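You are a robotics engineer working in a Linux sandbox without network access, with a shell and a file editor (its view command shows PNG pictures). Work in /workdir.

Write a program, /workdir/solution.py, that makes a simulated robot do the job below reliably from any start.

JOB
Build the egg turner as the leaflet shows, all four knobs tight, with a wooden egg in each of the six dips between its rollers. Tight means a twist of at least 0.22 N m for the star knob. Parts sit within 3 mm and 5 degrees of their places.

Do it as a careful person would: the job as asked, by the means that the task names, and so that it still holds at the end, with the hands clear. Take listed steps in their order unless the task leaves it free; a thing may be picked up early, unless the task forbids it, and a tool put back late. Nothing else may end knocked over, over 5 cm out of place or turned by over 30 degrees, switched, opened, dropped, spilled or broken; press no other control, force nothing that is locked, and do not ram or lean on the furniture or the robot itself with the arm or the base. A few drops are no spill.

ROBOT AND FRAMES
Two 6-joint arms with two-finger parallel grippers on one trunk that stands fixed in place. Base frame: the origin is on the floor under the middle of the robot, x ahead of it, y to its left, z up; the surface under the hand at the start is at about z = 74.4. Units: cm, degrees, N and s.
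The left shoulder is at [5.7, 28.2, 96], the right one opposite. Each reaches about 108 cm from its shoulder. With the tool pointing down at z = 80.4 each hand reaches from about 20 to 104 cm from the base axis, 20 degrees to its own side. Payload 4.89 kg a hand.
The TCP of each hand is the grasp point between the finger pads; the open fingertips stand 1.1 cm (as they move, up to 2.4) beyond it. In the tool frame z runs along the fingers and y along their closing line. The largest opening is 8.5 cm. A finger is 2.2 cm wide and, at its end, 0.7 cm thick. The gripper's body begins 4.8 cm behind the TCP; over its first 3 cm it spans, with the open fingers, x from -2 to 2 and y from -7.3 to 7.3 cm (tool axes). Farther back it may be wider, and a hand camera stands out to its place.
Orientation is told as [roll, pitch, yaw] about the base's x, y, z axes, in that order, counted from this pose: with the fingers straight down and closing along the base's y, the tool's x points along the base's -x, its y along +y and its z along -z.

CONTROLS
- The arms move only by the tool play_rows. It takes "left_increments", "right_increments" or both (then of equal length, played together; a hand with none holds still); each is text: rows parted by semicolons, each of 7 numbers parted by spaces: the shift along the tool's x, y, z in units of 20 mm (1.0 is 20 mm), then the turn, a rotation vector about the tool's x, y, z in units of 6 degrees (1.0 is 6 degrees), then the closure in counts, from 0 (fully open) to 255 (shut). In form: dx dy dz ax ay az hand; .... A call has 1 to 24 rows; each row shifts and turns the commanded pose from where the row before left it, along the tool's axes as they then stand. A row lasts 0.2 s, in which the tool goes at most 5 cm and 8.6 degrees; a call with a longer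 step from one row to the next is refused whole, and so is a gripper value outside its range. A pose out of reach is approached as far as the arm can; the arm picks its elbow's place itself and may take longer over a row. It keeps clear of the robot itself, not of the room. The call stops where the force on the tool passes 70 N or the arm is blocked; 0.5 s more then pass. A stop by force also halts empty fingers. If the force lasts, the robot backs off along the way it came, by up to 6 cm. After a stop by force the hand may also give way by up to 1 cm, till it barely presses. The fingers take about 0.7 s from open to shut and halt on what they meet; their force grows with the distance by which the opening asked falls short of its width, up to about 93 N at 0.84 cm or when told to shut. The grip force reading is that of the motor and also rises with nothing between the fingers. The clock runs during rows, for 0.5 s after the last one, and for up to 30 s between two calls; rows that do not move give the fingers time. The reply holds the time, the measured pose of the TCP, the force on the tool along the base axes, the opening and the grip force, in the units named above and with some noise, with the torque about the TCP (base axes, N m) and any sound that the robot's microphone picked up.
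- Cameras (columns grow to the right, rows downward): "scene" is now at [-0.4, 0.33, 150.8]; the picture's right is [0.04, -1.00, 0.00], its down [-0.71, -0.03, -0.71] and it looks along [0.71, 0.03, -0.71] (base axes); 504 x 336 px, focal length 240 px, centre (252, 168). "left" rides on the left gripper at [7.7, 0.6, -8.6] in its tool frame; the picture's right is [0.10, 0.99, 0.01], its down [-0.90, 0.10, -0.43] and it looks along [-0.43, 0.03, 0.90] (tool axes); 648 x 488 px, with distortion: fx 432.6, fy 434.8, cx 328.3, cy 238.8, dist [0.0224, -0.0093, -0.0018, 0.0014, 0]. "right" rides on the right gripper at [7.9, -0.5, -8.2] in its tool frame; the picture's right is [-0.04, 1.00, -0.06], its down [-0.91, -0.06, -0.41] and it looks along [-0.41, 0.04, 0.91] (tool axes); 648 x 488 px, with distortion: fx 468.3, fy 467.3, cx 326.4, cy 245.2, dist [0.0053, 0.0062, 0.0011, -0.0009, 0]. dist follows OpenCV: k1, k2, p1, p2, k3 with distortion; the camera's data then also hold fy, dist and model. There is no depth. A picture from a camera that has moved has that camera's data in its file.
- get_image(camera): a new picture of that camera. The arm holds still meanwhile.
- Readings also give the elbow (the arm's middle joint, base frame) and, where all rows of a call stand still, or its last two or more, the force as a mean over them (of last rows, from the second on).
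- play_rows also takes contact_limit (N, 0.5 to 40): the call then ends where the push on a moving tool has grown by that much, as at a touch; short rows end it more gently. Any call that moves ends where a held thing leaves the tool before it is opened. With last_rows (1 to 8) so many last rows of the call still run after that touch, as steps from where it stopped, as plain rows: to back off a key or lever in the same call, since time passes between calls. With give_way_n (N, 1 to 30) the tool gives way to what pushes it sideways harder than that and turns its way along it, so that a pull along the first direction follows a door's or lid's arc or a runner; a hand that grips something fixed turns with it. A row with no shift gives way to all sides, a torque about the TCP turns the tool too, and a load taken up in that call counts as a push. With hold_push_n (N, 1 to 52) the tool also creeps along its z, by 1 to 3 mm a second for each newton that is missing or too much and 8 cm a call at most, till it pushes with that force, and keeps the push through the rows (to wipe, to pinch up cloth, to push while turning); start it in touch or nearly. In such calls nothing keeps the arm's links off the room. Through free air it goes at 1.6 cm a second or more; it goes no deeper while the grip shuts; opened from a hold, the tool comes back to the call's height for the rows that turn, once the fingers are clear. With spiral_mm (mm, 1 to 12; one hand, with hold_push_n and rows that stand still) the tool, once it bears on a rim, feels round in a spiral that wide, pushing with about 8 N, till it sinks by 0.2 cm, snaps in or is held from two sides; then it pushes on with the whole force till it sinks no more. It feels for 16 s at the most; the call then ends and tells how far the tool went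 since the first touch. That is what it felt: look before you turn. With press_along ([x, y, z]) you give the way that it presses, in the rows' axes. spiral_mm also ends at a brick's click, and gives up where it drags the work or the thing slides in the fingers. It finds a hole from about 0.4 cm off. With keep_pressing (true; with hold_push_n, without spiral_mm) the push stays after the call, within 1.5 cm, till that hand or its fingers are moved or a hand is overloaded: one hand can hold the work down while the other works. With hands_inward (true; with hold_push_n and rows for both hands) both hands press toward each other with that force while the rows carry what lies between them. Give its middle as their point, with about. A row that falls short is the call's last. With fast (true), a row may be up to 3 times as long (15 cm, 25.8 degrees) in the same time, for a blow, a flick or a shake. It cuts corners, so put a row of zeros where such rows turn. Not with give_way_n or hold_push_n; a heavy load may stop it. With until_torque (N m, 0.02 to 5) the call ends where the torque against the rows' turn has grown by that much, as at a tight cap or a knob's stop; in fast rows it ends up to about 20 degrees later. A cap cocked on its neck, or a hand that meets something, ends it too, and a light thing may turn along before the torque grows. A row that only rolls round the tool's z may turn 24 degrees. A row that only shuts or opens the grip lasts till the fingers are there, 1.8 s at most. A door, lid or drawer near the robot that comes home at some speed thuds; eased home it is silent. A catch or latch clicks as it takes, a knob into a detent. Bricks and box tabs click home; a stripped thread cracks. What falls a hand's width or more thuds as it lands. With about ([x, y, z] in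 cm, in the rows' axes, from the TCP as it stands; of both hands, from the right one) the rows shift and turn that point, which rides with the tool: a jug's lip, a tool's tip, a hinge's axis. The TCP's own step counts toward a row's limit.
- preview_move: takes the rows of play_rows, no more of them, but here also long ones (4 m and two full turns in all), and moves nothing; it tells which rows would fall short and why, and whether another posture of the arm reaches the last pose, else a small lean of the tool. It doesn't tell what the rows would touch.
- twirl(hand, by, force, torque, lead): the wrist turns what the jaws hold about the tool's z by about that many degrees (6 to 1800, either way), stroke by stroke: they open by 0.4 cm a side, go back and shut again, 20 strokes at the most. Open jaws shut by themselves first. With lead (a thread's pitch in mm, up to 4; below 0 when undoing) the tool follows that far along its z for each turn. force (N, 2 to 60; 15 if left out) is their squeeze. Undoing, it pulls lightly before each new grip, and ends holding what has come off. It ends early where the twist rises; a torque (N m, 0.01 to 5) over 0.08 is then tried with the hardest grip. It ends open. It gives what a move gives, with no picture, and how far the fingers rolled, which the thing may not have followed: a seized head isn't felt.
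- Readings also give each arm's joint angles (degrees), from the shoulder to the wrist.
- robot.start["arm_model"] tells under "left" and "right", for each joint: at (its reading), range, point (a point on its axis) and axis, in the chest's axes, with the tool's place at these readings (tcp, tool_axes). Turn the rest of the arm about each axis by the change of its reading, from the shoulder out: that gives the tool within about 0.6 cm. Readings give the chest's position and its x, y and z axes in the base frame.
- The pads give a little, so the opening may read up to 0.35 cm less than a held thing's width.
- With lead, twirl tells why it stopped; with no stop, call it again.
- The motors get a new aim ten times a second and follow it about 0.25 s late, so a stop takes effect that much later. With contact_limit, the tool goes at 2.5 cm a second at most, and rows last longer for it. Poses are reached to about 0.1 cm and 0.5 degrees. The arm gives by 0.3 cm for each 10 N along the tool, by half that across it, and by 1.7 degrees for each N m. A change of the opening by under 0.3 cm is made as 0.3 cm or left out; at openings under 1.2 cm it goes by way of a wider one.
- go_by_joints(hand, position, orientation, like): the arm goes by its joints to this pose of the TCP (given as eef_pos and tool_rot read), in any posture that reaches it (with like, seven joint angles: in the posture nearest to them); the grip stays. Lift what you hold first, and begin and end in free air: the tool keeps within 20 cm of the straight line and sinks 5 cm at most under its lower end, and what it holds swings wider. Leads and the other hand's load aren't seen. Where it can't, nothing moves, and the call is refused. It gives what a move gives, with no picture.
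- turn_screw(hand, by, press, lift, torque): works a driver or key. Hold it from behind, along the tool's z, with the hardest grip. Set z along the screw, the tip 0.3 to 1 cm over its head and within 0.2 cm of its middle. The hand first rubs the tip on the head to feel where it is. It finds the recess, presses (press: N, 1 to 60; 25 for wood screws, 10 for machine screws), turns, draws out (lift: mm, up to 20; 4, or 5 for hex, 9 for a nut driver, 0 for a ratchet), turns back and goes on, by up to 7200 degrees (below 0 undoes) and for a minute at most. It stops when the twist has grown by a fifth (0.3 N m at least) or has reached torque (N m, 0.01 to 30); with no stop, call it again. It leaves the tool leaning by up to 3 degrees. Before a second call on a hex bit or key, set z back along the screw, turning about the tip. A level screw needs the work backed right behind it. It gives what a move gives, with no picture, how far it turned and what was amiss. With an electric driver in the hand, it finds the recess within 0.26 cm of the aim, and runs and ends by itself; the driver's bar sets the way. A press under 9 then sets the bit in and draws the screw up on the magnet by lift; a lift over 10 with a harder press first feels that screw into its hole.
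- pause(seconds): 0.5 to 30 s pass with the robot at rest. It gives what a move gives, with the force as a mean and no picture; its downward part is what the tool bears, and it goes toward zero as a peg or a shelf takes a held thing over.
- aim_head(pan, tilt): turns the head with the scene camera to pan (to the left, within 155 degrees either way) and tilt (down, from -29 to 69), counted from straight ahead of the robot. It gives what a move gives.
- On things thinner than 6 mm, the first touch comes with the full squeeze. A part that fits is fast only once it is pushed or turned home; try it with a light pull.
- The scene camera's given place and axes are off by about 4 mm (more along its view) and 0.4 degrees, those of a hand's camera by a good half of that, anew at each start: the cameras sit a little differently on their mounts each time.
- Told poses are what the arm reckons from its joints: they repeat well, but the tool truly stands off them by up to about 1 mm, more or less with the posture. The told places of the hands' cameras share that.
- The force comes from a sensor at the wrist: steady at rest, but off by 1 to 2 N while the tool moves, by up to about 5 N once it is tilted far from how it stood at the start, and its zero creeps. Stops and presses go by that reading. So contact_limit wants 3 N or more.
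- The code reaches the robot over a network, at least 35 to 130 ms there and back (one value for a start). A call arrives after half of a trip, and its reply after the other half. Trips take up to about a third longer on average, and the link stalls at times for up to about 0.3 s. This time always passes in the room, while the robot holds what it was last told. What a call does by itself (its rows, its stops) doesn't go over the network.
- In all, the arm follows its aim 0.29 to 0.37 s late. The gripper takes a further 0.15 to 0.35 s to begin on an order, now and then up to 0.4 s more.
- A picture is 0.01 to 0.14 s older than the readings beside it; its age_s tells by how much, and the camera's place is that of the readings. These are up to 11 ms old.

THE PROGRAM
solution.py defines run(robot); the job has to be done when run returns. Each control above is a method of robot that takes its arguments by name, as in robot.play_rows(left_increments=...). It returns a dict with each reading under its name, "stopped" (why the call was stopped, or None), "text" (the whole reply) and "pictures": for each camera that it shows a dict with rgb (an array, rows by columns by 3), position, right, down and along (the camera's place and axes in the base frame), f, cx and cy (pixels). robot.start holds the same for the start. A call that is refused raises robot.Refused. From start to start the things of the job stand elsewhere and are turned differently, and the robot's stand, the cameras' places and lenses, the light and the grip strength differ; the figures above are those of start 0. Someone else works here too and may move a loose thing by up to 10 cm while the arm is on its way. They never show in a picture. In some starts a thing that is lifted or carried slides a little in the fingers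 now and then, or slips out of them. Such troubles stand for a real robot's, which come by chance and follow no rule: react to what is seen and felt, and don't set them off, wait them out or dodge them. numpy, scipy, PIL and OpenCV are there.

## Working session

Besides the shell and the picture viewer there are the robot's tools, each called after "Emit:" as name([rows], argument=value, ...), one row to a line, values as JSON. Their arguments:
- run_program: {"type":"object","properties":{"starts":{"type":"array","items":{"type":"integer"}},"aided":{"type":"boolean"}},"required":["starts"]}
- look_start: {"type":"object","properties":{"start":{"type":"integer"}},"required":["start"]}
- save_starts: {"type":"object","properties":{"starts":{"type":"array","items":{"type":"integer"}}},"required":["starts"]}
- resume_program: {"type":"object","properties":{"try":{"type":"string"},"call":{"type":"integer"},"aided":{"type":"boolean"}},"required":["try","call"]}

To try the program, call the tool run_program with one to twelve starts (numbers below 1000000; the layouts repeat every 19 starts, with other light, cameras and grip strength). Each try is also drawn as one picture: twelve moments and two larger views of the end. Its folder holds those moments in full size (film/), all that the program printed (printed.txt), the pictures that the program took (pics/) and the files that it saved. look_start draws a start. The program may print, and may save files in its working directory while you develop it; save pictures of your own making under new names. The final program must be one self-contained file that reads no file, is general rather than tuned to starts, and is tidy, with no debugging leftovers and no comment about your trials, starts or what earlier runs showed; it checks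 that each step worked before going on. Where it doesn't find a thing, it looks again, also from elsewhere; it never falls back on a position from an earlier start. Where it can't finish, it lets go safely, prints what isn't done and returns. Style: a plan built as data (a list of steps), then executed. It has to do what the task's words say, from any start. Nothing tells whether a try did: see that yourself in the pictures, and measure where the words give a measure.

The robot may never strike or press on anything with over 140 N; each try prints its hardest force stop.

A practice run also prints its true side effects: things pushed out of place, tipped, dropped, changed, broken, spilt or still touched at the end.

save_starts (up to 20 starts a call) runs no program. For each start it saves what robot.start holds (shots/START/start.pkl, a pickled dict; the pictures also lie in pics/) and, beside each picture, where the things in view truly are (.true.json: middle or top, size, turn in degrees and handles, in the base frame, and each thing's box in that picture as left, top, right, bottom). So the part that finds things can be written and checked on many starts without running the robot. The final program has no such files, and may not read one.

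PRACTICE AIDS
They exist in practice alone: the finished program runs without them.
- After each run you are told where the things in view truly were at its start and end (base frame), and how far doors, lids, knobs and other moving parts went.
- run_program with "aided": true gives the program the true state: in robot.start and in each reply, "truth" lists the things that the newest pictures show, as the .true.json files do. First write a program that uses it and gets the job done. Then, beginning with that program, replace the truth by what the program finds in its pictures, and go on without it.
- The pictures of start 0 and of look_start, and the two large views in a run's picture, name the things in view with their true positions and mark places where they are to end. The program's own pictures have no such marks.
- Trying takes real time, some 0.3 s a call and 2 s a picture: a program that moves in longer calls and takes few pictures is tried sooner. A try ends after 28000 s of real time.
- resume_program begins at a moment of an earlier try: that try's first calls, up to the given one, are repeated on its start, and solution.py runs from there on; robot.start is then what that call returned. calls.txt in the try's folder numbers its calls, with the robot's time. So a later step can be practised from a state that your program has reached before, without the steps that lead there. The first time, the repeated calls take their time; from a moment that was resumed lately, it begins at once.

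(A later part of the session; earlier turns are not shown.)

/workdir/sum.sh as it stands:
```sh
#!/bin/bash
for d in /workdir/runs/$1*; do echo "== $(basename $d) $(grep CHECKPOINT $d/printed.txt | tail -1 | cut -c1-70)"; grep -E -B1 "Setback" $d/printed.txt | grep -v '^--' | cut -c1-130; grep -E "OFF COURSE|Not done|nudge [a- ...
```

Emit:
run_program(starts=[95,96,97,99,102,103,104,105,106,107,111,112])

```text
start 95: the program ran to its end; ended at 2019 s after 1141 calls; force stops 0; side effects: none; picture: runs/031_start95/film.png
truly, at the start (base frame, cm): turner base board middle [85.4, 1.0, 78.0], turned -97.0 degrees; notched rail middle [83.2, 50.5, 76.1], turned -17.0 degrees; blue keeper strip middle [89.8, 33.1, 74.9], turned 1.0 degrees; notched rail middle [77.3, 38.6, 76.1], turned 16.0 degrees; blue keeper strip middle [83.9, 26.0, 74.9], turned -6.0 degrees; red push bar middle [85.2, 21.0, 76.0], turned -10.0 degrees; beech roller middle [80.7, -21.3, 77.1], turned -73.0 degrees; beech roller middle [82.6, -27.3, 77.1], turned -73.0 degrees; beech roller middle [84.4, -33.2, 77.1], turned -73.0 degrees; beech roller middle [86.2, -39.2, 77.1], turned -73.0 degrees; white wooden egg middle [64.5, 15.0, 76.9], turned 110.0 degrees; white wooden egg middle [64.4, 9.1, 76.9], turned 89.0 degrees; white wooden egg middle [64.3, 3.1, 76.9], turned -66.0 degrees; white wooden egg middle [64.1, -3.0, 76.9], turned -96.0 degrees; white wooden egg middle [64.0, -9.0, 76.9], turned 109.0 degrees; white wooden egg middle [63.8, -15.0, 76.9], turned -88.0 degrees
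truly, at the end (base frame, cm): turner base board middle [80.7, 1.4, 78.0], turned -116.0 degrees; notched rail middle [86.8, -1.5, 77.9], turned -116.0 degrees; blue keeper strip middle [72.2, 5.6, 80.2], turned 64.0 degrees; notched rail middle [72.3, 5.5, 77.9], turned -116.0 degrees; blue keeper strip middle [86.8, -1.4, 80.2], turned -116.0 degrees; red push bar middle [88.9, -2.4, 82.0], turned 64.0 degrees; beech roller middle [84.6, 9.7, 78.9], turned -116.0 degrees; beech roller middle [79.3, -1.3, 78.9], turned -116.0 degrees; beech roller middle [81.9, 4.1, 78.9], turned -116.0 degrees; beech roller middle [76.7, -6.7, 78.9], turned -116.0 degrees; white wooden egg middle [85.4, 5.8, 80.6], turned -119.0 degrees; white wooden egg middle [79.4, 8.8, 80.5], turned -113.0 degrees; white wooden egg middle [83.0, 0.2, 80.8], turned -117.0 degrees; white wooden egg middle [74.1, -2.1, 80.6], turned -121.0 degrees; white wooden egg middle [76.8, 3.3, 80.7], turned -117.0 degrees; white wooden egg middle [80.2, -5.1, 80.7], turned -121.0 degrees

start 96: the program ran to its end; ended at 1657 s after 955 calls; force stops 0; side effects: none; picture: runs/031_start96/film.png
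truly, at the start (base frame, cm): turner base board middle [87.7, 3.0, 77.5], turned -97.0 degrees; notched rail middle [85.4, 61.1, 75.7], turned 9.0 degrees; blue keeper strip middle [88.9, 38.1, 74.5], turned -17.0 degrees; notched rail middle [80.5, 51.0, 75.7], turned 20.0 degrees; blue keeper strip middle [85.4, 32.0, 74.5], turned -21.0 degrees; red push bar middle [82.1, 25.6, 75.5], turned -16.0 degrees; beech roller middle [85.5, -18.2, 76.6], turned -96.0 degrees; beech roller middle [84.9, -24.2, 76.6], turned -96.0 degrees; beech roller middle [84.2, -30.2, 76.6], turned -96.0 degrees; beech roller middle [83.6, -36.2, 76.6], turned -96.0 degrees; white wooden egg middle [67.6, 21.5, 76.4], turned 87.0 degrees; white wooden egg middle [67.2, 15.7, 76.4], turned 63.0 degrees; white wooden egg middle [66.9, 9.8, 76.4], turned 87.0 degrees; white wooden egg middle [66.6, 3.9, 76.4], turned -93.0 degrees; white wooden egg middle [66.2, -1.9, 76.4], turned 67.0 degrees; white wooden egg middle [65.9, -7.8, 76.4], turned -70.0 degrees
truly, at the end (base frame, cm): turner base board middle [85.2, 1.7, 77.5], turned -106.0 degrees; notched rail middle [91.4, 0.0, 77.4], turned -106.0 degrees; blue keeper strip middle [91.5, 0.0, 79.6], turned -106.0 degrees; notched rail middle [76.3, 4.2, 77.4], turned -106.0 degrees; blue keeper strip middle [76.3, 4.2, 79.6], turned -105.0 degrees; red push bar middle [93.8, -0.6, 81.4], turned -106.0 degrees; beech roller middle [82.7, -6.7, 78.4], turned -105.0 degrees; beech roller middle [84.2, -1.1, 78.4], turned -105.0 degrees; beech roller middle [85.9, 4.6, 78.4], turned -105.0 degrees; beech roller middle [87.4, 10.3, 78.4], turned -105.0 degrees; white wooden egg middle [79.5, -2.8, 80.1], turned -105.0 degrees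; white wooden egg middle [85.8, -4.5, 80.1], turned -105.0 degrees; white wooden egg middle [81.2, 2.8, 80.1], turned -107.0 degrees; white wooden egg middle [89.0, 6.8, 80.1], turned -102.0 degrees; white wooden egg middle [82.7, 8.5, 80.0], turned -109.0 degrees; white wooden egg middle [87.4, 1.1, 80.1], turned -104.0 degrees

start 97: the program ran to its end; ended at 2034 s after 1090 calls; force stops 0; side effects: none; picture: runs/031_start97/film.png
truly, at the start (base frame, cm): turner base board middle [86.2, 7.9, 77.9], turned 97.0 degrees; notched rail middle [78.5, 57.3, 75.9], turned -2.0 degrees; blue keeper strip middle [86.7, 42.5, 74.6], turned 7.0 degrees; notched rail middle [77.8, 47.0, 75.9], turned 9.0 degrees; blue keeper strip middle [76.5, 34.7, 74.6], turned 5.0 degrees; red push bar middle [84.0, 29.3, 75.7], turned 8.0 degrees; beech roller middle [89.9, -17.9, 76.9], turned -74.0 degrees; beech roller middle [91.7, -24.4, 76.9], turned -75.0 degrees; beech roller middle [93.5, -30.8, 76.9], turned -74.0 degrees; beech roller middle [95.3, -37.3, 76.9], turned -74.0 degrees; white wooden egg middle [68.5, -18.2, 76.0], turned -77.0 degrees; white wooden egg middle [67.9, 15.9, 76.6], turned -100.0 degrees; white wooden egg middle [67.4, 9.3, 76.6], turned -74.0 degrees; white wooden egg middle [67.4, 2.9, 76.6], turned 91.0 degrees; white wooden egg middle [67.5, -3.6, 76.6], turned 91.0 degrees; white wooden egg middle [67.6, -10.1, 76.6], turned -66.0 degrees
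truly, at the end (base frame, cm): turner base board middle [85.3, 7.6, 77.9], turned 96.0 degrees; notched rail middle [95.5, 8.7, 77.8], turned -84.0 degrees; blue keeper strip middle [95.4, 8.8, 80.2], turned -84.0 degrees; notched rail middle [78.1, 6.8, 77.8], turned -84.0 degrees; blue keeper strip middle [78.2, 6.9, 80.2], turned -84.0 degrees; red push bar middle [75.6, 6.5, 82.2], turned -84.0 degrees; beech roller middle [84.4, 17.4, 78.9], turned 96.0 degrees; beech roller middle [85.1, 10.9, 78.9], turned 97.0 degrees; beech roller middle [85.9, 4.3, 78.9], turned 96.0 degrees; beech roller middle [86.7, -2.0, 78.9], turned 96.0 degrees; white wooden egg middle [89.3, 14.6, 80.7], turned 93.0 degrees; white wooden egg middle [83.6, 0.9, 80.9], turned 95.0 degrees; white wooden egg middle [83.0, 7.3, 80.7], turned 93.0 degrees; white wooden egg middle [82.1, 13.8, 80.8], turned 97.0 degrees; white wooden egg middle [90.8, 1.7, 80.9], turned 94.0 degrees; white wooden egg middle [90.0, 8.1, 80.6], turned 95.0 degrees

start 99: the program ran to its end; ended at 2802 s after 1702 calls; force stops 0; side effects: turner knob0 is still touched; picture: runs/031_start99/film.png
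truly, at the start (base frame, cm): turner base board middle [86.7, 13.0, 77.5], turned -88.0 degrees; notched rail middle [80.4, 59.2, 75.6], turned -13.0 degrees; blue keeper strip middle [76.3, 45.1, 74.3], turned 8.0 degrees; notched rail middle [78.4, 49.6, 75.6], turned 10.0 degrees; blue keeper strip middle [74.5, 37.3, 74.3], turned 13.0 degrees; red push bar middle [83.4, 32.9, 75.3], turned 0.0 degrees; beech roller middle [89.9, -13.8, 76.5], turned -81.0 degrees; beech roller middle [90.9, -20.4, 76.5], turned -81.0 degrees; beech roller middle [92.0, -27.0, 76.5], turned -81.0 degrees; beech roller middle [93.0, -33.6, 76.5], turned -81.0 degrees; white wooden egg middle [66.4, 28.0, 76.3], turned -88.0 degrees; white wooden egg middle [66.8, 21.6, 76.3], turned 82.0 degrees; white wooden egg middle [67.2, 15.1, 76.3], turned 94.0 degrees; white wooden egg middle [67.6, 8.7, 76.3], turned 84.0 degrees; white wooden egg middle [67.2, 2.2, 76.3], turned 87.0 degrees; white wooden egg middle [68.4, -4.2, 76.3], turned 100.0 degrees
truly, at the end (base frame, cm): turner base board middle [83.8, 12.9, 77.5], turned -87.0 degrees; notched rail middle [73.7, 12.4, 77.4], turned -87.0 degrees; blue keeper strip middle [90.9, 13.2, 79.9], turned -87.0 degrees; notched rail middle [91.0, 13.3, 77.4], turned -87.0 degrees; blue keeper strip middle [73.7, 12.4, 79.9], turned -87.0 degrees; red push bar middle [83.4, 32.9, 75.3], turned 0.0 degrees; beech roller middle [84.1, 3.2, 78.6], turned -87.0 degrees; beech roller middle [83.2, 22.6, 78.6], turned -87.0 degrees; beech roller middle [83.6, 16.1, 78.6], turned -87.0 degrees; beech roller middle [83.8, 9.7, 78.6], turned -87.0 degrees; white wooden egg middle [66.4, 28.0, 76.3], turned -88.0 degrees; white wooden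 egg middle [66.8, 21.6, 76.3], turned 82.0 degrees; white wooden egg middle [67.2, 15.1, 76.3], turned 94.0 degrees; white wooden egg middle [67.6, 8.7, 76.3], turned 84.0 degrees; white wooden egg middle [67.2, 2.2, 76.3], turned 87.0 degrees; white wooden egg middle [68.4, -4.2, 76.3], turned 100.0 degrees

start 102: the program ran to its end; ended at 1998 s after 1168 calls; force stops 0; side effects: none; picture: runs/031_start102/film.png
truly, at the start (base frame, cm): turner base board middle [84.5, 3.0, 76.9], turned 87.0 degrees; notched rail middle [88.4, 52.5, 75.1], turned -39.0 degrees; blue keeper strip middle [77.0, 34.7, 73.9], turned 7.0 degrees; notched rail middle [79.2, 41.9, 75.1], turned -2.0 degrees; blue keeper strip middle [79.4, 28.3, 73.9], turned 6.0 degrees; red push bar middle [87.3, 24.0, 74.9], turned -2.0 degrees; beech roller middle [80.1, -20.3, 76.0], turned -84.0 degrees; beech roller middle [80.8, -26.3, 76.0], turned -84.0 degrees; beech roller middle [81.4, -32.4, 76.0], turned -84.0 degrees; beech roller middle [82.0, -38.4, 76.0], turned -84.0 degrees; white wooden egg middle [64.7, 20.1, 75.8], turned -92.0 degrees; white wooden egg middle [65.3, 14.2, 75.8], turned -101.0 degrees; white wooden egg middle [66.0, 8.3, 75.8], turned -77.0 degrees; white wooden egg middle [66.6, 2.5, 75.8], turned -61.0 degrees; white wooden egg middle [67.3, -3.4, 75.8], turned 109.0 degrees; white wooden egg middle [67.9, -9.2, 75.8], turned 96.0 degrees
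truly, at the end (base frame, cm): turner base board middle [83.5, 2.9, 76.9], turned 87.0 degrees; notched rail middle [92.8, 2.4, 76.8], turned -93.0 degrees; blue keeper strip middle [76.9, 3.2, 79.0], turned -93.0 degrees; notched rail middle [76.9, 3.2, 76.8], turned -93.0 degrees; blue keeper strip middle [92.8, 2.3, 79.0], turned 87.0 degrees; red push bar middle [74.6, 3.3, 80.8], turned 87.0 degrees; beech roller middle [83.2, -6.0, 77.8], turned 87.0 degrees; beech roller middle [83.5, -0.1, 77.8], turned 87.0 degrees; beech roller middle [84.2, 11.7, 77.8], turned 87.0 degrees; beech roller middle [83.9, 5.8, 77.8], turned 87.0 degrees; white wooden egg middle [81.2, 3.0, 79.6], turned 87.0 degrees; white wooden egg middle [80.9, -2.9, 79.5], turned 84.0 degrees; white wooden egg middle [87.8, 2.6, 79.5], turned 88.0 degrees; white wooden egg middle [81.6, 8.9, 79.5], turned 87.0 degrees; white wooden egg middle [87.4, -3.2, 79.5], turned 80.0 degrees; white wooden egg middle [88.1, 8.5, 79.5], turned 85.0 degrees

start 103: the program ran to its end; ended at 1813 s after 1039 calls; force stops 0; side effects: none; picture: runs/031_start103/film.png
truly, at the start (base frame, cm): turner base board middle [84.7, 9.3, 77.9], turned -92.0 degrees; notched rail middle [82.2, 59.0, 75.9], turned 156.0 degrees; blue keeper strip middle [80.1, 40.2, 74.6], turned 9.0 degrees; notched rail middle [85.7, 48.7, 75.9], turned 172.0 degrees; blue keeper strip middle [81.3, 34.5, 74.6], turned 3.0 degrees; red push bar middle [79.7, 29.7, 75.7], turned 5.0 degrees; beech roller middle [85.7, -16.9, 76.9], turned -89.0 degrees; beech roller middle [85.8, -23.6, 76.9], turned -89.0 degrees; beech roller middle [85.9, -30.2, 76.9], turned -89.0 degrees; beech roller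 middle [86.0, -36.8, 76.9], turned -89.0 degrees; white wooden egg middle [63.4, -24.6, 76.1], turned 12.0 degrees; white wooden egg middle [66.4, 16.6, 76.7], turned 87.0 degrees; white wooden egg middle [66.1, 10.1, 76.7], turned 116.0 degrees; white wooden egg middle [65.8, 3.8, 76.7], turned 100.0 degrees; white wooden egg middle [65.4, -2.6, 76.7], turned -73.0 degrees; white wooden egg middle [65.1, -9.1, 76.7], turned 87.0 degrees
truly, at the end (base frame, cm): turner base board middle [83.8, 8.3, 77.9], turned -107.0 degrees; notched rail middle [90.7, 6.2, 77.8], turned 73.0 degrees; blue keeper strip middle [74.2, 11.2, 80.2], turned -107.0 degrees; notched rail middle [74.1, 11.2, 77.8], turned 73.0 degrees; blue keeper strip middle [90.7, 6.3, 80.2], turned -107.0 degrees; red push bar middle [93.1, 5.5, 82.2], turned 73.0 degrees; beech roller middle [80.9, -0.9, 78.9], turned -107.0 degrees; beech roller middle [82.6, 5.2, 78.9], turned -107.0 degrees; beech roller middle [84.5, 11.4, 78.9], turned -107.0 degrees; beech roller middle [86.4, 17.7, 78.9], turned -107.0 degrees; white wooden egg middle [88.2, 13.7, 80.8], turned -108.0 degrees; white wooden egg middle [81.1, 15.9, 80.6], turned -104.0 degrees; white wooden egg middle [86.2, 7.5, 80.8], turned -107.0 degrees; white wooden egg middle [79.3, 9.6, 80.8], turned -108.0 degrees; white wooden egg middle [77.3, 3.5, 80.7], turned -110.0 degrees; white wooden egg middle [84.3, 1.4, 80.8], turned -109.0 degrees

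start 104: the program ran to its end; ended at 1994 s after 1113 calls; force stops 0; side effects: none; picture: runs/031_start104/film.png
truly, at the start (base frame, cm): turner base board middle [88.1, 13.1, 77.1], turned -88.0 degrees; notched rail middle [85.0, 33.5, 75.2], turned -175.0 degrees; blue keeper strip middle [78.9, 41.9, 73.9], turned 6.0 degrees; notched rail middle [76.7, 48.0, 75.2], turned -2.0 degrees; blue keeper strip middle [73.0, 37.4, 73.9], turned 6.0 degrees; red push bar middle [86.1, 60.1, 75.0], turned 154.0 degrees; beech roller middle [85.2, -11.7, 76.1], turned -76.0 degrees; beech roller middle [86.7, -17.9, 76.1], turned -78.0 degrees; beech roller middle [88.3, -24.2, 76.1], turned -76.0 degrees; beech roller middle [89.8, -30.4, 76.1], turned -76.0 degrees; white wooden egg middle [66.3, 26.6, 75.9], turned -54.0 degrees; white wooden egg middle [67.2, 20.4, 75.9], turned 98.0 degrees; white wooden egg middle [68.1, 14.3, 75.9], turned -66.0 degrees; white wooden egg middle [69.0, 8.0, 75.9], turned 126.0 degrees; white wooden egg middle [69.9, 2.0, 75.9], turned 70.0 degrees; white wooden egg middle [70.8, -4.2, 75.9], turned 113.0 degrees
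truly, at the end (base frame, cm): turner base board middle [85.7, 13.1, 77.1], turned -88.0 degrees; notched rail middle [75.9, 12.7, 77.0], turned 92.0 degrees; blue keeper strip middle [92.6, 13.5, 79.3], turned -88.0 degrees; notched rail middle [92.6, 13.4, 77.0], turned -88.0 degrees; blue keeper strip middle [76.0, 12.7, 79.3], turned -88.0 degrees; red push bar middle [95.1, 13.5, 81.3], turned 92.0 degrees; beech roller middle [85.1, 22.5, 78.1], turned -88.0 degrees; beech roller middle [85.4, 16.1, 78.1], turned -88.0 degrees; beech roller middle [86.0, 3.7, 78.1], turned -88.0 degrees; beech roller middle [85.6, 10.0, 78.1], turned -88.0 degrees; white wooden egg middle [87.9, 19.4, 79.8], turned -89.0 degrees; white wooden egg middle [88.1, 13.2, 79.9], turned -89.0 degrees; white wooden egg middle [81.2, 12.9, 79.9], turned -89.0 degrees; white wooden egg middle [81.4, 6.7, 79.8], turned -88.0 degrees; white wooden egg middle [88.3, 6.9, 79.8], turned -90.0 degrees; white wooden egg middle [81.0, 19.1, 79.8], turned -89.0 degrees

start 105: the program ran to its end; ended at 1779 s after 1060 calls; force stops 0; side effects: none; picture: runs/031_start105/film.png
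truly, at the start (base frame, cm): turner base board middle [90.3, 5.1, 77.4], turned -88.0 degrees; notched rail middle [98.2, 48.3, 75.7], turned -4.0 degrees; blue keeper strip middle [83.5, 38.1, 74.5], turned 1.0 degrees; notched rail middle [87.7, 24.3, 75.7], turned 0.0 degrees; blue keeper strip middle [86.0, 31.7, 74.5], turned -6.0 degrees; red push bar middle [94.4, 43.7, 75.5], turned -2.0 degrees; beech roller middle [86.0, -15.8, 76.6], turned -82.0 degrees; beech roller middle [86.8, -21.7, 76.6], turned -82.0 degrees; beech roller middle [87.6, -27.6, 76.6], turned -82.0 degrees; beech roller middle [88.4, -33.5, 76.6], turned -82.0 degrees; white wooden egg middle [65.6, -25.0, 75.8], turned -5.0 degrees; white wooden egg middle [69.5, 13.8, 76.3], turned -55.0 degrees; white wooden egg middle [70.0, 8.0, 76.3], turned 66.0 degrees; white wooden egg middle [70.5, 2.2, 76.3], turned 117.0 degrees; white wooden egg middle [71.0, -3.5, 76.3], turned 95.0 degrees; white wooden egg middle [71.5, -9.3, 76.3], turned -97.0 degrees
truly, at the end (base frame, cm): turner base board middle [87.0, 4.8, 77.4], turned -92.0 degrees; notched rail middle [93.4, 4.5, 77.3], turned -92.0 degrees; blue keeper strip middle [78.0, 5.2, 79.5], turned -92.0 degrees; notched rail middle [77.9, 5.1, 77.3], turned -92.0 degrees; blue keeper strip middle [93.4, 4.6, 79.5], turned -92.0 degrees; red push bar middle [95.6, 4.4, 81.3], turned -92.0 degrees; beech roller middle [86.5, -3.9, 78.3], turned -92.0 degrees; beech roller middle [86.5, 1.9, 78.3], turned -92.0 degrees; beech roller middle [87.0, 13.5, 78.3], turned -92.0 degrees; beech roller middle [86.9, 7.7, 78.3], turned -92.0 degrees; white wooden egg middle [89.4, 10.5, 80.0], turned -96.0 degrees; white wooden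 egg middle [89.0, -1.1, 80.0], turned -94.0 degrees; white wooden egg middle [89.0, 4.7, 80.0], turned -90.0 degrees; white wooden egg middle [82.6, -0.9, 80.0], turned -95.0 degrees; white wooden egg middle [82.7, 5.0, 79.9], turned -86.0 degrees; white wooden egg middle [82.9, 10.7, 80.0], turned -97.0 degrees

start 106: the program ran to its end; ended at 1685 s after 939 calls; force stops 0; side effects: none; picture: runs/031_start106/film.png
truly, at the start (base frame, cm): turner base board middle [85.9, 2.1, 76.8], turned -85.0 degrees; notched rail middle [85.8, 24.0, 75.0], turned 177.0 degrees; blue keeper strip middle [87.8, 33.7, 73.8], turned -8.0 degrees; notched rail middle [76.0, 44.7, 75.0], turned -12.0 degrees; blue keeper strip middle [78.7, 28.3, 73.8], turned -1.0 degrees; red push bar middle [85.6, 52.8, 74.8], turned -10.0 degrees; beech roller middle [87.3, -22.6, 75.9], turned -97.0 degrees; beech roller middle [86.5, -28.8, 75.9], turned -97.0 degrees; beech roller middle [85.8, -34.9, 75.9], turned -97.0 degrees; beech roller middle [85.1, -41.1, 75.9], turned -97.0 degrees; white wooden egg middle [67.0, 20.7, 75.7], turned -109.0 degrees; white wooden egg middle [67.4, 14.7, 75.7], turned -102.0 degrees; white wooden egg middle [67.9, 8.7, 75.7], turned -74.0 degrees; white wooden egg middle [68.3, 2.7, 75.7], turned 94.0 degrees; white wooden egg middle [68.8, -3.4, 75.7], turned -112.0 degrees; white wooden egg middle [69.3, -9.4, 75.7], turned -112.0 degrees
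truly, at the end (base frame, cm): turner base board middle [83.9, 2.1, 76.8], turned -85.0 degrees; notched rail middle [74.4, 1.2, 76.7], turned 95.0 degrees; blue keeper strip middle [90.6, 2.8, 79.0], turned -84.0 degrees; notched rail middle [90.6, 2.7, 76.7], turned -85.0 degrees; blue keeper strip middle [74.4, 1.3, 79.0], turned -85.0 degrees; red push bar middle [93.0, 3.1, 80.9], turned -84.0 degrees; beech roller middle [82.8, 11.0, 77.8], turned -85.0 degrees; beech roller middle [84.6, -7.0, 77.8], turned -85.0 degrees; beech roller middle [83.4, 5.1, 77.8], turned -85.0 degrees; beech roller middle [84.0, -1.0, 77.8], turned -85.0 degrees; white wooden egg middle [86.9, -3.7, 79.6], turned -85.0 degrees; white wooden egg middle [86.2, 2.3, 79.5], turned -85.0 degrees; white wooden egg middle [85.7, 8.3, 79.6], turned -84.0 degrees; white wooden egg middle [80.1, -4.3, 79.6], turned -83.0 degrees; white wooden egg middle [79.0, 7.7, 79.6], turned -86.0 degrees; white wooden egg middle [79.5, 1.7, 79.5], turned -88.0 degrees

start 107: the program ran to its end; ended at 2119 s after 1231 calls; force stops 0; side effects: none; picture: runs/031_start107/film.png
truly, at the start (base frame, cm): turner base board middle [92.4, 1.3, 76.7], turned -88.0 degrees; notched rail middle [84.6, 49.7, 74.8], turned 177.0 degrees; blue keeper strip middle [89.8, 33.7, 73.6], turned 5.0 degrees; notched rail middle [85.1, 41.4, 74.8], turned 11.0 degrees; blue keeper strip middle [91.3, 28.6, 73.6], turned 3.0 degrees; red push bar middle [92.1, 20.5, 74.7], turned 9.0 degrees; beech roller middle [90.4, -25.1, 75.8], turned -105.0 degrees; beech roller middle [88.8, -31.1, 75.8], turned -105.0 degrees; beech roller middle [87.3, -37.0, 75.8], turned -105.0 degrees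; white wooden egg middle [72.6, 16.7, 75.5], turned 100.0 degrees; white wooden egg middle [72.2, 10.8, 75.5], turned -105.0 degrees; white wooden egg middle [71.7, 4.8, 75.5], turned 77.0 degrees; white wooden egg middle [71.3, -1.1, 75.5], turned 86.0 degrees; white wooden egg middle [70.9, -7.0, 75.5], turned 78.0 degrees; white wooden egg middle [70.5, -12.9, 75.5], turned 85.0 degrees; star knob middle [64.1, -20.0, 74.3], turned -103.0 degrees
truly, at the end (base frame, cm): turner base board middle [89.5, 0.7, 76.7], turned -148.0 degrees; notched rail middle [92.9, -4.9, 76.6], turned 32.0 degrees; blue keeper strip middle [84.5, 8.6, 78.8], turned -148.0 degrees; notched rail middle [84.5, 8.6, 76.6], turned -148.0 degrees; blue keeper strip middle [93.0, -4.9, 78.8], turned -148.0 degrees; red push bar middle [94.1, -6.9, 80.6], turned 32.0 degrees; beech roller middle [81.6, -3.8, 77.6], turned -148.0 degrees; beech roller middle [96.8, 5.7, 77.6], turned -148.0 degrees; beech roller middle [86.7, -0.7, 77.6], turned -148.0 degrees; beech roller middle [91.7, 2.5, 77.6], turned -148.0 degrees; white wooden egg middle [92.0, 7.7, 79.1], turned -145.0 degrees; white wooden egg middle [95.6, 2.0, 79.3], turned -148.0 degrees; white wooden egg middle [81.9, 1.4, 79.2], turned -146.0 degrees; white wooden egg middle [85.5, -4.3, 79.3], turned -148.0 degrees; white wooden egg middle [87.0, 4.4, 79.3], turned -147.0 degrees; white wooden egg middle [90.5, -1.2, 79.3], turned -149.0 degrees

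start 111: the program ran to its end; ended at 1975 s after 1092 calls; force stops 0; side effects: none; picture: runs/031_start111/film.png
truly, at the start (base frame, cm): turner base board middle [84.5, 5.2, 76.8], turned -93.0 degrees; notched rail middle [88.4, 50.6, 74.9], turned -175.0 degrees; blue keeper strip middle [78.2, 37.4, 73.6], turned 12.0 degrees; notched rail middle [83.2, 44.8, 74.9], turned 1.0 degrees; blue keeper strip middle [79.1, 33.1, 73.6], turned 13.0 degrees; red push bar middle [85.5, 24.7, 74.7], turned 0.0 degrees; beech roller middle [90.9, -19.2, 75.8], turned -92.0 degrees; beech roller middle [90.7, -25.6, 75.8], turned -92.0 degrees; beech roller middle [90.5, -32.0, 75.8], turned -92.0 degrees; beech roller middle [90.4, -38.3, 75.8], turned -92.0 degrees; white wooden egg middle [65.8, 17.8, 75.6], turned -82.0 degrees; white wooden egg middle [66.5, 12.0, 75.6], turned 86.0 degrees; white wooden egg middle [66.6, 5.5, 75.6], turned 94.0 degrees; white wooden egg middle [67.0, -0.6, 75.6], turned 94.0 degrees; white wooden egg middle [67.4, -6.8, 75.6], turned 94.0 degrees; white wooden egg middle [67.8, -12.9, 75.6], turned -63.0 degrees
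truly, at the end (base frame, cm): turner base board middle [83.4, 5.6, 76.8], turned -101.0 degrees; notched rail middle [73.9, 7.5, 76.7], turned 79.0 degrees; blue keeper strip middle [73.9, 7.4, 79.0], turned -101.0 degrees; notched rail middle [90.1, 4.3, 76.7], turned -101.0 degrees; blue keeper strip middle [90.2, 4.4, 79.0], turned -101.0 degrees; red push bar middle [92.5, 3.9, 80.9], turned 79.0 degrees; beech roller middle [81.4, -3.5, 77.7], turned -101.0 degrees; beech roller middle [82.7, 2.5, 77.7], turned -101.0 degrees; beech roller middle [83.9, 8.6, 77.7], turned -101.0 degrees; beech roller middle [84.9, 14.8, 77.7], turned -101.0 degrees; white wooden egg middle [79.1, 6.4, 79.5], turned -104.0 degrees; white wooden egg middle [77.7, 0.4, 79.4], turned -99.0 degrees; white wooden egg middle [80.2, 12.5, 79.4], turned -105.0 degrees; white wooden egg middle [85.8, 5.1, 79.5], turned -101.0 degrees; white wooden egg middle [84.5, -0.9, 79.5], turned -102.0 degrees; white wooden egg middle [86.9, 11.2, 79.5], turned -103.0 degrees

start 112: the program ran to its end; ended at 1689 s after 925 calls; force stops 0; side effects: none; picture: runs/031_start112/film.png
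truly, at the start (base frame, cm): turner base board middle [84.9, 4.7, 78.3], turned -94.0 degrees; notched rail middle [85.5, 45.8, 76.3], turned 177.0 degrees; blue keeper strip middle [77.6, 42.1, 75.0], turned -5.0 degrees; notched rail middle [91.4, 55.4, 76.3], turned -158.0 degrees; blue keeper strip middle [76.3, 33.1, 75.0], turned -2.0 degrees; red push bar middle [83.1, 26.9, 76.1], turned 3.0 degrees; beech roller middle [82.9, -18.1, 77.3], turned -85.0 degrees; beech roller middle [83.4, -24.8, 77.3], turned -85.0 degrees; beech roller middle [84.0, -31.4, 77.3], turned -85.0 degrees; beech roller middle [84.5, -38.0, 77.3], turned -85.0 degrees; white wooden egg middle [63.0, -17.8, 76.4], turned -148.0 degrees; white wooden egg middle [64.5, 15.7, 77.1], turned -70.0 degrees; white wooden egg middle [64.8, 9.2, 77.1], turned 112.0 degrees; white wooden egg middle [65.2, 2.8, 77.1], turned 93.0 degrees; white wooden egg middle [65.5, -3.7, 77.1], turned -112.0 degrees; white wooden egg middle [65.9, -10.1, 77.1], turned -99.0 degrees
truly, at the end (base frame, cm): turner base board middle [83.6, 4.9, 78.3], turned -95.0 degrees; notched rail middle [90.8, 4.3, 78.2], turned 85.0 degrees; blue keeper strip middle [90.7, 4.4, 80.6], turned -95.0 degrees; notched rail middle [73.4, 5.7, 78.2], turned 85.0 degrees; blue keeper strip middle [73.5, 5.8, 80.6], turned -95.0 degrees; red push bar middle [93.2, 4.1, 82.6], turned 85.0 degrees; beech roller middle [83.6, 8.1, 79.3], turned -95.0 degrees; beech roller middle [84.0, 14.6, 79.3], turned -95.0 degrees; beech roller middle [83.0, 1.6, 79.3], turned -95.0 degrees; beech roller middle [82.5, -4.8, 79.3], turned -95.0 degrees; white wooden egg middle [86.6, 11.1, 81.2], turned -98.0 degrees; white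 wooden egg middle [79.4, 11.7, 81.1], turned -101.0 degrees; white wooden egg middle [78.9, 5.3, 81.2], turned -93.0 degrees; white wooden egg middle [78.3, -1.2, 81.1], turned -95.0 degrees; white wooden egg middle [86.0, 4.7, 81.2], turned -94.0 degrees; white wooden egg middle [85.7, -1.8, 81.3], turned -94.0 degrees
```

```bash
cd /workdir && ./sum.sh 031
```

```text
== 031_start102 c1167 v153 == CHECKPOINT stand_down  clock 1993.00 18:01
c200 v57 nudge roller [-9.30 -1.40 4.70 90] [-0.18 0.03 0.00] right 0.67
The egg turner is built and loaded.
== 031_start103 c1038 v182 == CHECKPOINT stand_down  clock 1807.80 17:57
c348 v72 follow knob 0.00 46 <-0.00 0.00 0.00 | 0.00 0.00 -0.00>
Setback: the knob is no longer where it was.
c884 v129 follow egg 0.39 41 <-0.37 0.20 -0.01 | -0.01 0.00 -0.20>
Setback: the egg is no longer where it was.
The egg turner is built and loaded.
== 031_start104 c1112 v173 == CHECKPOINT stand_down  clock 1990.30 17:57
c152 v45 REPLY play_rows stopped in row 5 (right hand): the held thing left the tool; the commanded pose is now the measured one [
Setback: the roller slipped out of the fingers.
c862 v125 nudge roller [-9.30 -1.40 4.70 90] [0.17 0.06 0.02] left 0.34
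The egg turner is built and loaded.
== 031_start105 c1059 v157 == CHECKPOINT stand_down  clock 1775.00 17:55
c243 v70 nudge roller [3.10 -1.40 4.70 90] [0.19 -0.05 0.00] left 0.80
c255 v73 nudge roller [-9.30 -1.40 4.70 90] [0.17 0.12 0.01] left 0.60
c267 v76 nudge roller [9.30 -1.40 4.70 90] [0.29 -0.05 -0.00] right 0.88
c512 v90 OFF COURSE left <0.02 0.01 0.03 | 0.10 0.10 -1.30> [65.68 [-8.71 0.00 0.00 -22.29]]
c573 v100 nudge roller [9.30 -1.40 4.70 90] [-0.20 -0.10 0.00] right 0.69
The egg turner is built and loaded.
== 031_start106 c938 v139 == CHECKPOINT stand_down  clock 1680.20 17:51
c469 v78 OFF COURSE left <0.02 0.02 -0.05 | 0.00 0.10 -1.36> [63.31 [-11.75 0.00 0.00 2.08]]
The egg turner is built and loaded.
== 031_start107 c1230 v199 == CHECKPOINT stand_down  clock 2114.60 18:05
c509 v87 tight 0.05 2.47 0.01
Setback: the board is not where it was.
c863 v122 OFF COURSE right <0.00 -0.02 -0.04 | -0.30 0.00 -1.39> [76.00 [13.47 0.00 0.00 -122.86]]
Setback: the board is not where it was.
c1058 v145 tight -0.00 2.52 0.01
Setback: the board is not where it was.
c691 v111 nudge roller [-9.30 -1.40 4.70 90] [0.17 0.01 0.04] left 0.54
c863 v122 OFF COURSE right <0.00 -0.02 -0.04 | -0.30 0.00 -1.39> [76.00 [13.47 0.00 0.00 -122.86]]
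c889 v134 nudge roller [-9.30 -1.40 4.70 90] [-0.29 0.02 0.08] left 0.68
The egg turner is built and loaded.
== 031_start111 c1091 v200 == CHECKPOINT stand_down  clock 1971.20 18:00
c187 v57 follow strip 0.05 120 <-0.02 -0.22 -0.00 | 0.00 0.00 0.47>
Setback: the strip is no longer where it was.
c600 v108 board 0.87 0.92 67 <-0.04 0.00 0.00 | 0.00 0.00 0.01>
Setback: the knob cannot be seated as it is held.
c646 v126 board 0.89 0.83 67 <-0.00 -0.06 0.00 | 0.00 0.00 -0.19>
Setback: the knob cannot be seated as it is held.
c453 v95 nudge roller [-9.30 -1.40 4.70 90] [0.18 -0.00 0.06] left 0.44
c576 v101 nudge roller [9.30 -1.40 4.70 90] [0.17 0.00 0.04] right 0.48
The egg turner is built and loaded.
== 031_start112 c924 v142 == CHECKPOINT stand_down  clock 1684.30 17:53
c631 v88 nudge roller [-9.30 -1.40 4.70 90] [0.19 0.02 -0.00] left 0.23
The egg turner is built and loaded.
== 031_start95 c1140 v206 == CHECKPOINT stand_down  clock 2014.30 18:04
c182 v54 REPLY play_rows stopped in row 9 (left hand): the held thing left the tool; the commanded pose is now the measured one [h
Setback: the strip slipped out of the fingers.
c953 v141 follow egg 0.18 41 <-0.01 0.26 -0.00 | -0.00 0.00 -0.35>
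Setback: the egg is no longer where it was.
c388 v89 nudge roller [9.30 -1.40 4.70 90] [0.19 -0.11 0.03] right 0.49
c431 v98 nudge roller [-3.10 -1.40 4.70 90] [0.22 0.02 0.06] left 0.51
c568 v103 OFF COURSE left <0.03 0.03 0.03 | -0.20 0.00 -1.56> [63.10 [-8.95 0.00 0.00 -61.51]]
c571 v104 nudge roller [-9.30 -1.40 4.70 90] [0.41 -0.01 0.04] left 0.53
c583 v107 nudge roller [-3.10 -1.40 4.70 90] [0.35 0.03 0.05] left 0.47
c595 v110 nudge roller [3.10 -1.40 4.70 90] [0.42 -0.07 0.05] left 0.47
c607 v113 nudge roller [9.30 -1.40 4.70 90] [0.41 -0.08 0.03] right 0.46
The egg turner is built and loaded.
== 031_start96 c954 v142 == CHECKPOINT stand_down  clock 1652.00 17:50
The egg turner is built and loaded.
== 031_start97 c1089 v167 == CHECKPOINT stand_down  clock 2030.20 18:01
c187 v55 == CHECKPOINT mount strip clock 378.50 17:10
Setback: no strip was found that can be taken.
c211 v66 == CHECKPOINT mount strip clock 413.90 17:11
Setback: no strip was found that can be taken.
c797 v113 nudge roller [3.10 -1.40 4.70 90] [-0.17 -0.06 0.01] left 0.41
The egg turner is built and loaded.
== 031_start99 c1666 v311 == CHECKPOINT mount knob clock 2746.40 18:05
c367 v84 pull 1.36 -0.16
Setback: the knob does not go into its seat.
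c684 v127 pull 1.26 0.05
Setback: the knob does not go into its seat.
c873 v161 pull 1.29 -0.05
Setback: the knob does not go into its seat.
c1062 v195 pull 1.28 0.05
Setback: the knob does not go into its seat.
c1251 v229 pull 1.27 -0.71
Setback: the knob does not go into its seat.
c1440 v263 pull 1.21 -0.51
Setback: the knob does not go into its seat.
c1629 v297 pull 1.27 -0.51
Setback: the knob does not go into its seat.
c204 v61 nudge roller [-3.10 -1.40 4.70 90] [-0.19 -0.06 -0.01] left 0.40
CRASH: call cap
```

```bash
cd /workdir && cat > tq.sh <<'E'
#!/bin/bash
for d in /workdir/runs/$1*; do echo "== $(basename $d)"; awk '/ stroke /{printf "%s %s %s: ",$1,$4,$5; on=1} /   torque/{printf "%s ", $4} / tight /{printf "| h=%s w=%s ",$4,$5; done=1} / board .*</{if(done){print $(NF-6),$(NF-5),$NF; done=0}}' $d/printed.txt | sed 's/0\././g' | cut -c1-230; done
E
chmod +x tq.sh; ./tq.sh 031; grep -v "   seat" runs/031_start99/printed.txt | awk '/mount knob/{f=1} f' | grep -v pull | cut -c1-130 | head -24
```

```text
== 031_start102
c337 left 9: stop -.03 -.00 -.03 -.03 stop .04 .04 .03 .02 stop .03 .01 .04 .04 stop -.01 .03 .18 .12 .10 .15 .17 .33 .25 .38 .44 | h=.11 w=2.48 <.00 -.06 -.12>
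c592 left 25: stop .10 .05 .05 .19 .20 .33 .16 .35 .39 | h=.06 w=2.48 <-.03 -.01 -.05>
c713 right 9: stop .18 .17 .05 .04 .22 .16 .26 .30 .24 .45 .39 | h=-.05 w=2.48 <-.08 -.12 -.24>
c924 right 25: stop -.03 .16 .18 .06 .15 .15 .16 .34 .27 .34 .37 | h=-.00 w=2.48 <-.04 .02 -.11>
== 031_start103
c236 left 25: stop .01 .03 .06 -.17 stop -.04 -.03 .08 .16 .12 .43 .23 .49 .24 .55 | h=.07 w=2.73 <-.22 -.35 -1.71>
c416 left 25: stop -.05 -.04 .12 .18 .00 .06 .04 -.09 stop .09 .48 .29 .51 | h=.10 w=2.67 <.43 -.58 -2.48>
c570 right 25: stop .05 .01 -.00 -.03 stop .10 .18 .16 .12 .16 .19 .17 .23 .35 .29 .37 | h=.11 w=2.73 <-.51 .82 -3.91>
c714 right 25: stop .07 .08 -.07 .03 stop .11 .13 .15 .21 .05 .24 .01 .12 .07 .03 -.17 .37 .39 .39 | h=-.02 w=2.73 <1.30 1.75 -7.31>
== 031_start104
c303 left 25: stop .08 .09 .21 .18 .27 .34 .33 .41 | h=.01 w=2.64 <.00 -.02 -.07>
c423 left 25: stop .00 .07 .11 .07 stop .24 .23 .25 .37 .39 .55 | h=.06 w=2.64 <.02 -.01 -.05>
c577 left 9: stop .03 .06 .02 .24 .19 .25 .33 .21 .33 .40 | h=.12 w=2.64 <.03 -.06 -.25>
c875 right 25: stop .04 .18 .16 .23 .26 .28 .27 .40 .40 .42 | h=.16 w=2.64 <.10 -.08 -.12>
== 031_start105
c280 left 25: stop .01 .03 .06 .20 .19 .18 .21 .31 .18 .45 .21 .49 | h=.02 w=2.46 <.00 -.02 .08>
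c412 left 25: stop -.01 .08 .20 -.02 .05 .12 .02 stop .23 .26 .29 .39 .33 | h=.02 w=2.46 <.17 -.24 -.99>
c585 right 9: stop -.08 .05 .01 -.02 stop .26 .21 .20 .15 .31 .25 .33 .25 .39 | h=-.06 w=2.46 <-.12 .21 -1.04>
c805 right 25: stop .05 -.07 .00 .08 stop .15 .10 .14 .25 .29 .24 .26 .42 .26 .32 | h=-.07 w=2.50 <.27 .57 -2.07>
== 031_start106
c236 left 25: stop .06 .17 .18 .15 .32 .13 .31 .36 | h=-.04 w=2.52 <-.04 .02 -.11>
c360 left 25: stop .03 .02 .03 .10 stop .23 .26 .44 .21 .25 .41 .16 .35 | h=.01 w=2.56 <.02 .02 -.03>
c506 right 17: stop -.11 .04 .05 .06 stop .06 .24 .17 .34 .18 .26 .20 .52 .45 | h=-.10 w=2.56 <.11 .00 -.13>
c678 right 25: stop -.06 -.02 .01 .10 stop .24 .13 .11 .15 .12 .07 .32 .30 .44 | h=-.03 w=2.56 <.02 -.02 -.07>
== 031_start107
c305 left 9: stop .04 -.08 -.12 .05 stop -.26 .15 .01 .09 .07 -.05 stop -.42 -.29 -.21 .02 stop -.13 .21 .42 .34 .31 | h=.05 w=2.47 <-.01 .02 -.02>
c591 left 25: stop -.01 .03 .10 -.08 stop .26 .16 .25 .05 .15 .42 .36 .52 | h=-.01 w=2.47 <.16 -.66 -2.43>
c733 right 25: stop .04 -.05 .13 .04 .06 .04 .05 stop -.04 .05 .09 .09 stop .25 .11 .14 -.35 .42 .51 .20 .24 .30 | h=-.03 w=2.47 <-.03 .03 .05>
c931 left 25: stop .03 -.00 -.02 -.18 stop -.04 -.04 .08 .19 -.12 .19 -.27 .23 .16 .19 .21 -.05 .41 .49 .54 | h=-.00 w=2.52 <2.66 2.92 -14.71>
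== 031_start111
c273 left 17: stop .04 -.02 .00 .02 stop .06 .11 .14 .15 .42 .30 .29 | h=-.02 w=2.60 <-.42 -.43 -2.93>
c465 left 25: stop .06 .02 .14 -.17 -.03 .22 .20 .25 .26 .26 .37 .42 .42 | h=-.03 w=2.60 <.49 -.22 -2.13>
c710 right 25: stop .04 .07 .02 .12 stop .07 .22 .28 .34 .29 .31 | h=.02 w=2.60 <-.23 .24 -1.38>
c843 right 25: stop .14 -.06 -.04 .04 .18 .15 .15 .26 .29 .32 .34 | h=.05 w=2.60 <.15 .20 -1.51>
== 031_start112
c233 left 17: stop -.12 .06 -.05 .19 .17 .15 .29 .26 .33 .32 | h=.11 w=2.73 <.03 -.03 -.28>
c393 left 25: stop .10 .06 .22 .17 .27 .24 .31 .33 .34 | h=.08 w=2.73 <.01 .01 -.21>
c525 right 25: stop -.06 .07 -.02 .17 .16 .11 .29 .41 .25 .42 | h=.06 w=2.73 <-.01 .05 -.18>
c674 right 25: stop -.10 .11 .17 .08 .16 .28 .28 .33 .37 .39 | h=.06 w=2.73 <-.10 .02 -.04>
== 031_start95
c284 left 25: stop .08 -.01 .06 .03 stop .13 .32 .10 .34 -.32 .34 | h=.04 w=2.52 <-.76 -1.20 -5.37>
c443 left 25: stop -.02 -.09 .08 .14 -.04 -.14 .30 .07 .07 .05 .05 stop -.10 .11 -.30 .55 .67 | h=.11 w=2.52 <.65 -1.25 -5.41>
c653 right 25: stop .08 .09 .05 -.13 stop -.01 .27 .28 .13 .19 .20 .23 .29 .32 .32 | h=.10 w=2.52 <-.35 .49 -2.68>
c802 right 25: stop .03 .05 .05 -.02 stop .06 .05 .02 .19 .25 .19 .27 .34 .18 .29 .25 .34 | h=.05 w=2.52 <.99 1.28 -6.24>
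== 031_start96
c257 left 25: stop -.07 .05 -.03 -.19 stop .07 -.11 .02 -.16 stop .37 .20 .35 .37 | h=-.01 w=2.47 <-.03 -.00 .11>
c395 left 25: stop .04 .17 -.12 .02 -.03 .19 .30 -.00 .06 .39 .27 .39 | h=.07 w=2.47 <.01 -.02 -.11>
c528 right 25: stop -.06 .01 .23 -.03 .07 .04 .17 .10 .20 .10 .31 .51 .28 .28 .36 | h=-.04 w=2.47 <.05 .02 -.27>
c676 right 25: stop -.02 .08 .02 -.10 stop .18 .24 .05 .21 .18 .22 .17 .14 .24 .29 .25 .26 .21 .33 .52 | h=-.01 w=2.47 <1.54 1.83 -9.02>
== 031_start97
c288 left 25: stop -.03 .07 .14 .12 .17 .11 .01 .30 .28 .33 | h=.09 w=2.73 <.03 .10 .06>
c428 left 25: stop -.05 -.02 .08 -.01 stop -.03 .17 .30 .20 .27 .19 .38 .57 | h=.00 w=2.73 <.05 .03 -.13>
c598 right 9: stop .38 .31 .17 .15 .33 | h=.05 w=2.73 <-.10 -.11 -.10>
c844 right 25: stop .04 .09 .21 .14 .15 .23 .32 .32 .43 | h=.29 w=2.73 <.06 -.01 -.38>
== 031_start99
c438 left 25: stop .05 .04 .07 .14 .21 .28 .36 .33 | h=-.03 w=2.72 <.01 -.08 -.06>
c216 v64 == CHECKPOINT mount knob clock 416.50 17:12
c216 v64 hold knob [-13.50 6.90 6.50 0] left <-0.09 0.15 3.56 | -0.00 -6.00 -60.00> 0.44 None
c218 v65 follow knob 0.93 48 <-0.11 0.20 -0.00 | 0.00 0.00 0.96>
c220 v66 follow knob 0.89 43 <-0.04 0.03 -0.00 | 0.00 0.00 -0.09>
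c223 v66 width 2.69 2.76
c227 v68 in hand 0.43 23 <-0.05 -0.01 -0.00 | -0.00 0.25 -0.00>
c227 v68 board 0.85 0.72 136 <0.03 0.02 0.00 | 0.00 0.00 0.11>
c229 v69 in hand 0.58 23 <0.08 -0.00 0.00 | 0.00 0.00 0.00>
c235 v69 touch 0.93 0.98
c251 v71 in hand 0.41 23 <0.03 -0.00 0.00 | -0.00 0.25 -0.00>
c251 v71 board 0.83 0.69 137 <0.02 0.02 0.00 | 0.00 0.00 0.04>
c253 v72 in hand 0.57 23 <-0.00 0.00 0.00 | 0.00 0.00 0.00>
c259 v72 touch 0.90 1.00
c275 v74 in hand 0.56 20 <0.45 -0.00 -0.03 | 0.00 -9.85 -0.00>
c275 v74 board 0.84 0.68 136 <0.00 0.00 0.00 | 0.00 0.00 -0.02>
c277 v75 in hand 0.44 20 <0.05 -0.00 0.00 | -0.00 0.00 0.00>
c283 v75 touch 0.95 1.03
c299 v77 in hand 0.53 20 <-0.00 -0.01 0.00 | -0.00 -0.57 0.00>
c299 v77 board 0.89 0.80 128 <-0.01 0.01 0.00 | 0.00 0.00 -0.04>
c301 v78 in hand 0.60 20 <0.03 -0.00 0.00 | -0.00 0.00 0.00>
c307 v78 touch 0.96 1.04
c323 v80 in hand 0.64 22 <0.01 -0.01 0.00 | -0.00 -0.73 -0.00>
c323 v80 board 0.90 0.82 126 <-0.02 0.01 0.00 | 0.00 0.00 -0.04>
c325 v81 in hand 0.64 22 <0.01 -0.01 0.00 | -0.00 0.00 -0.00>
```

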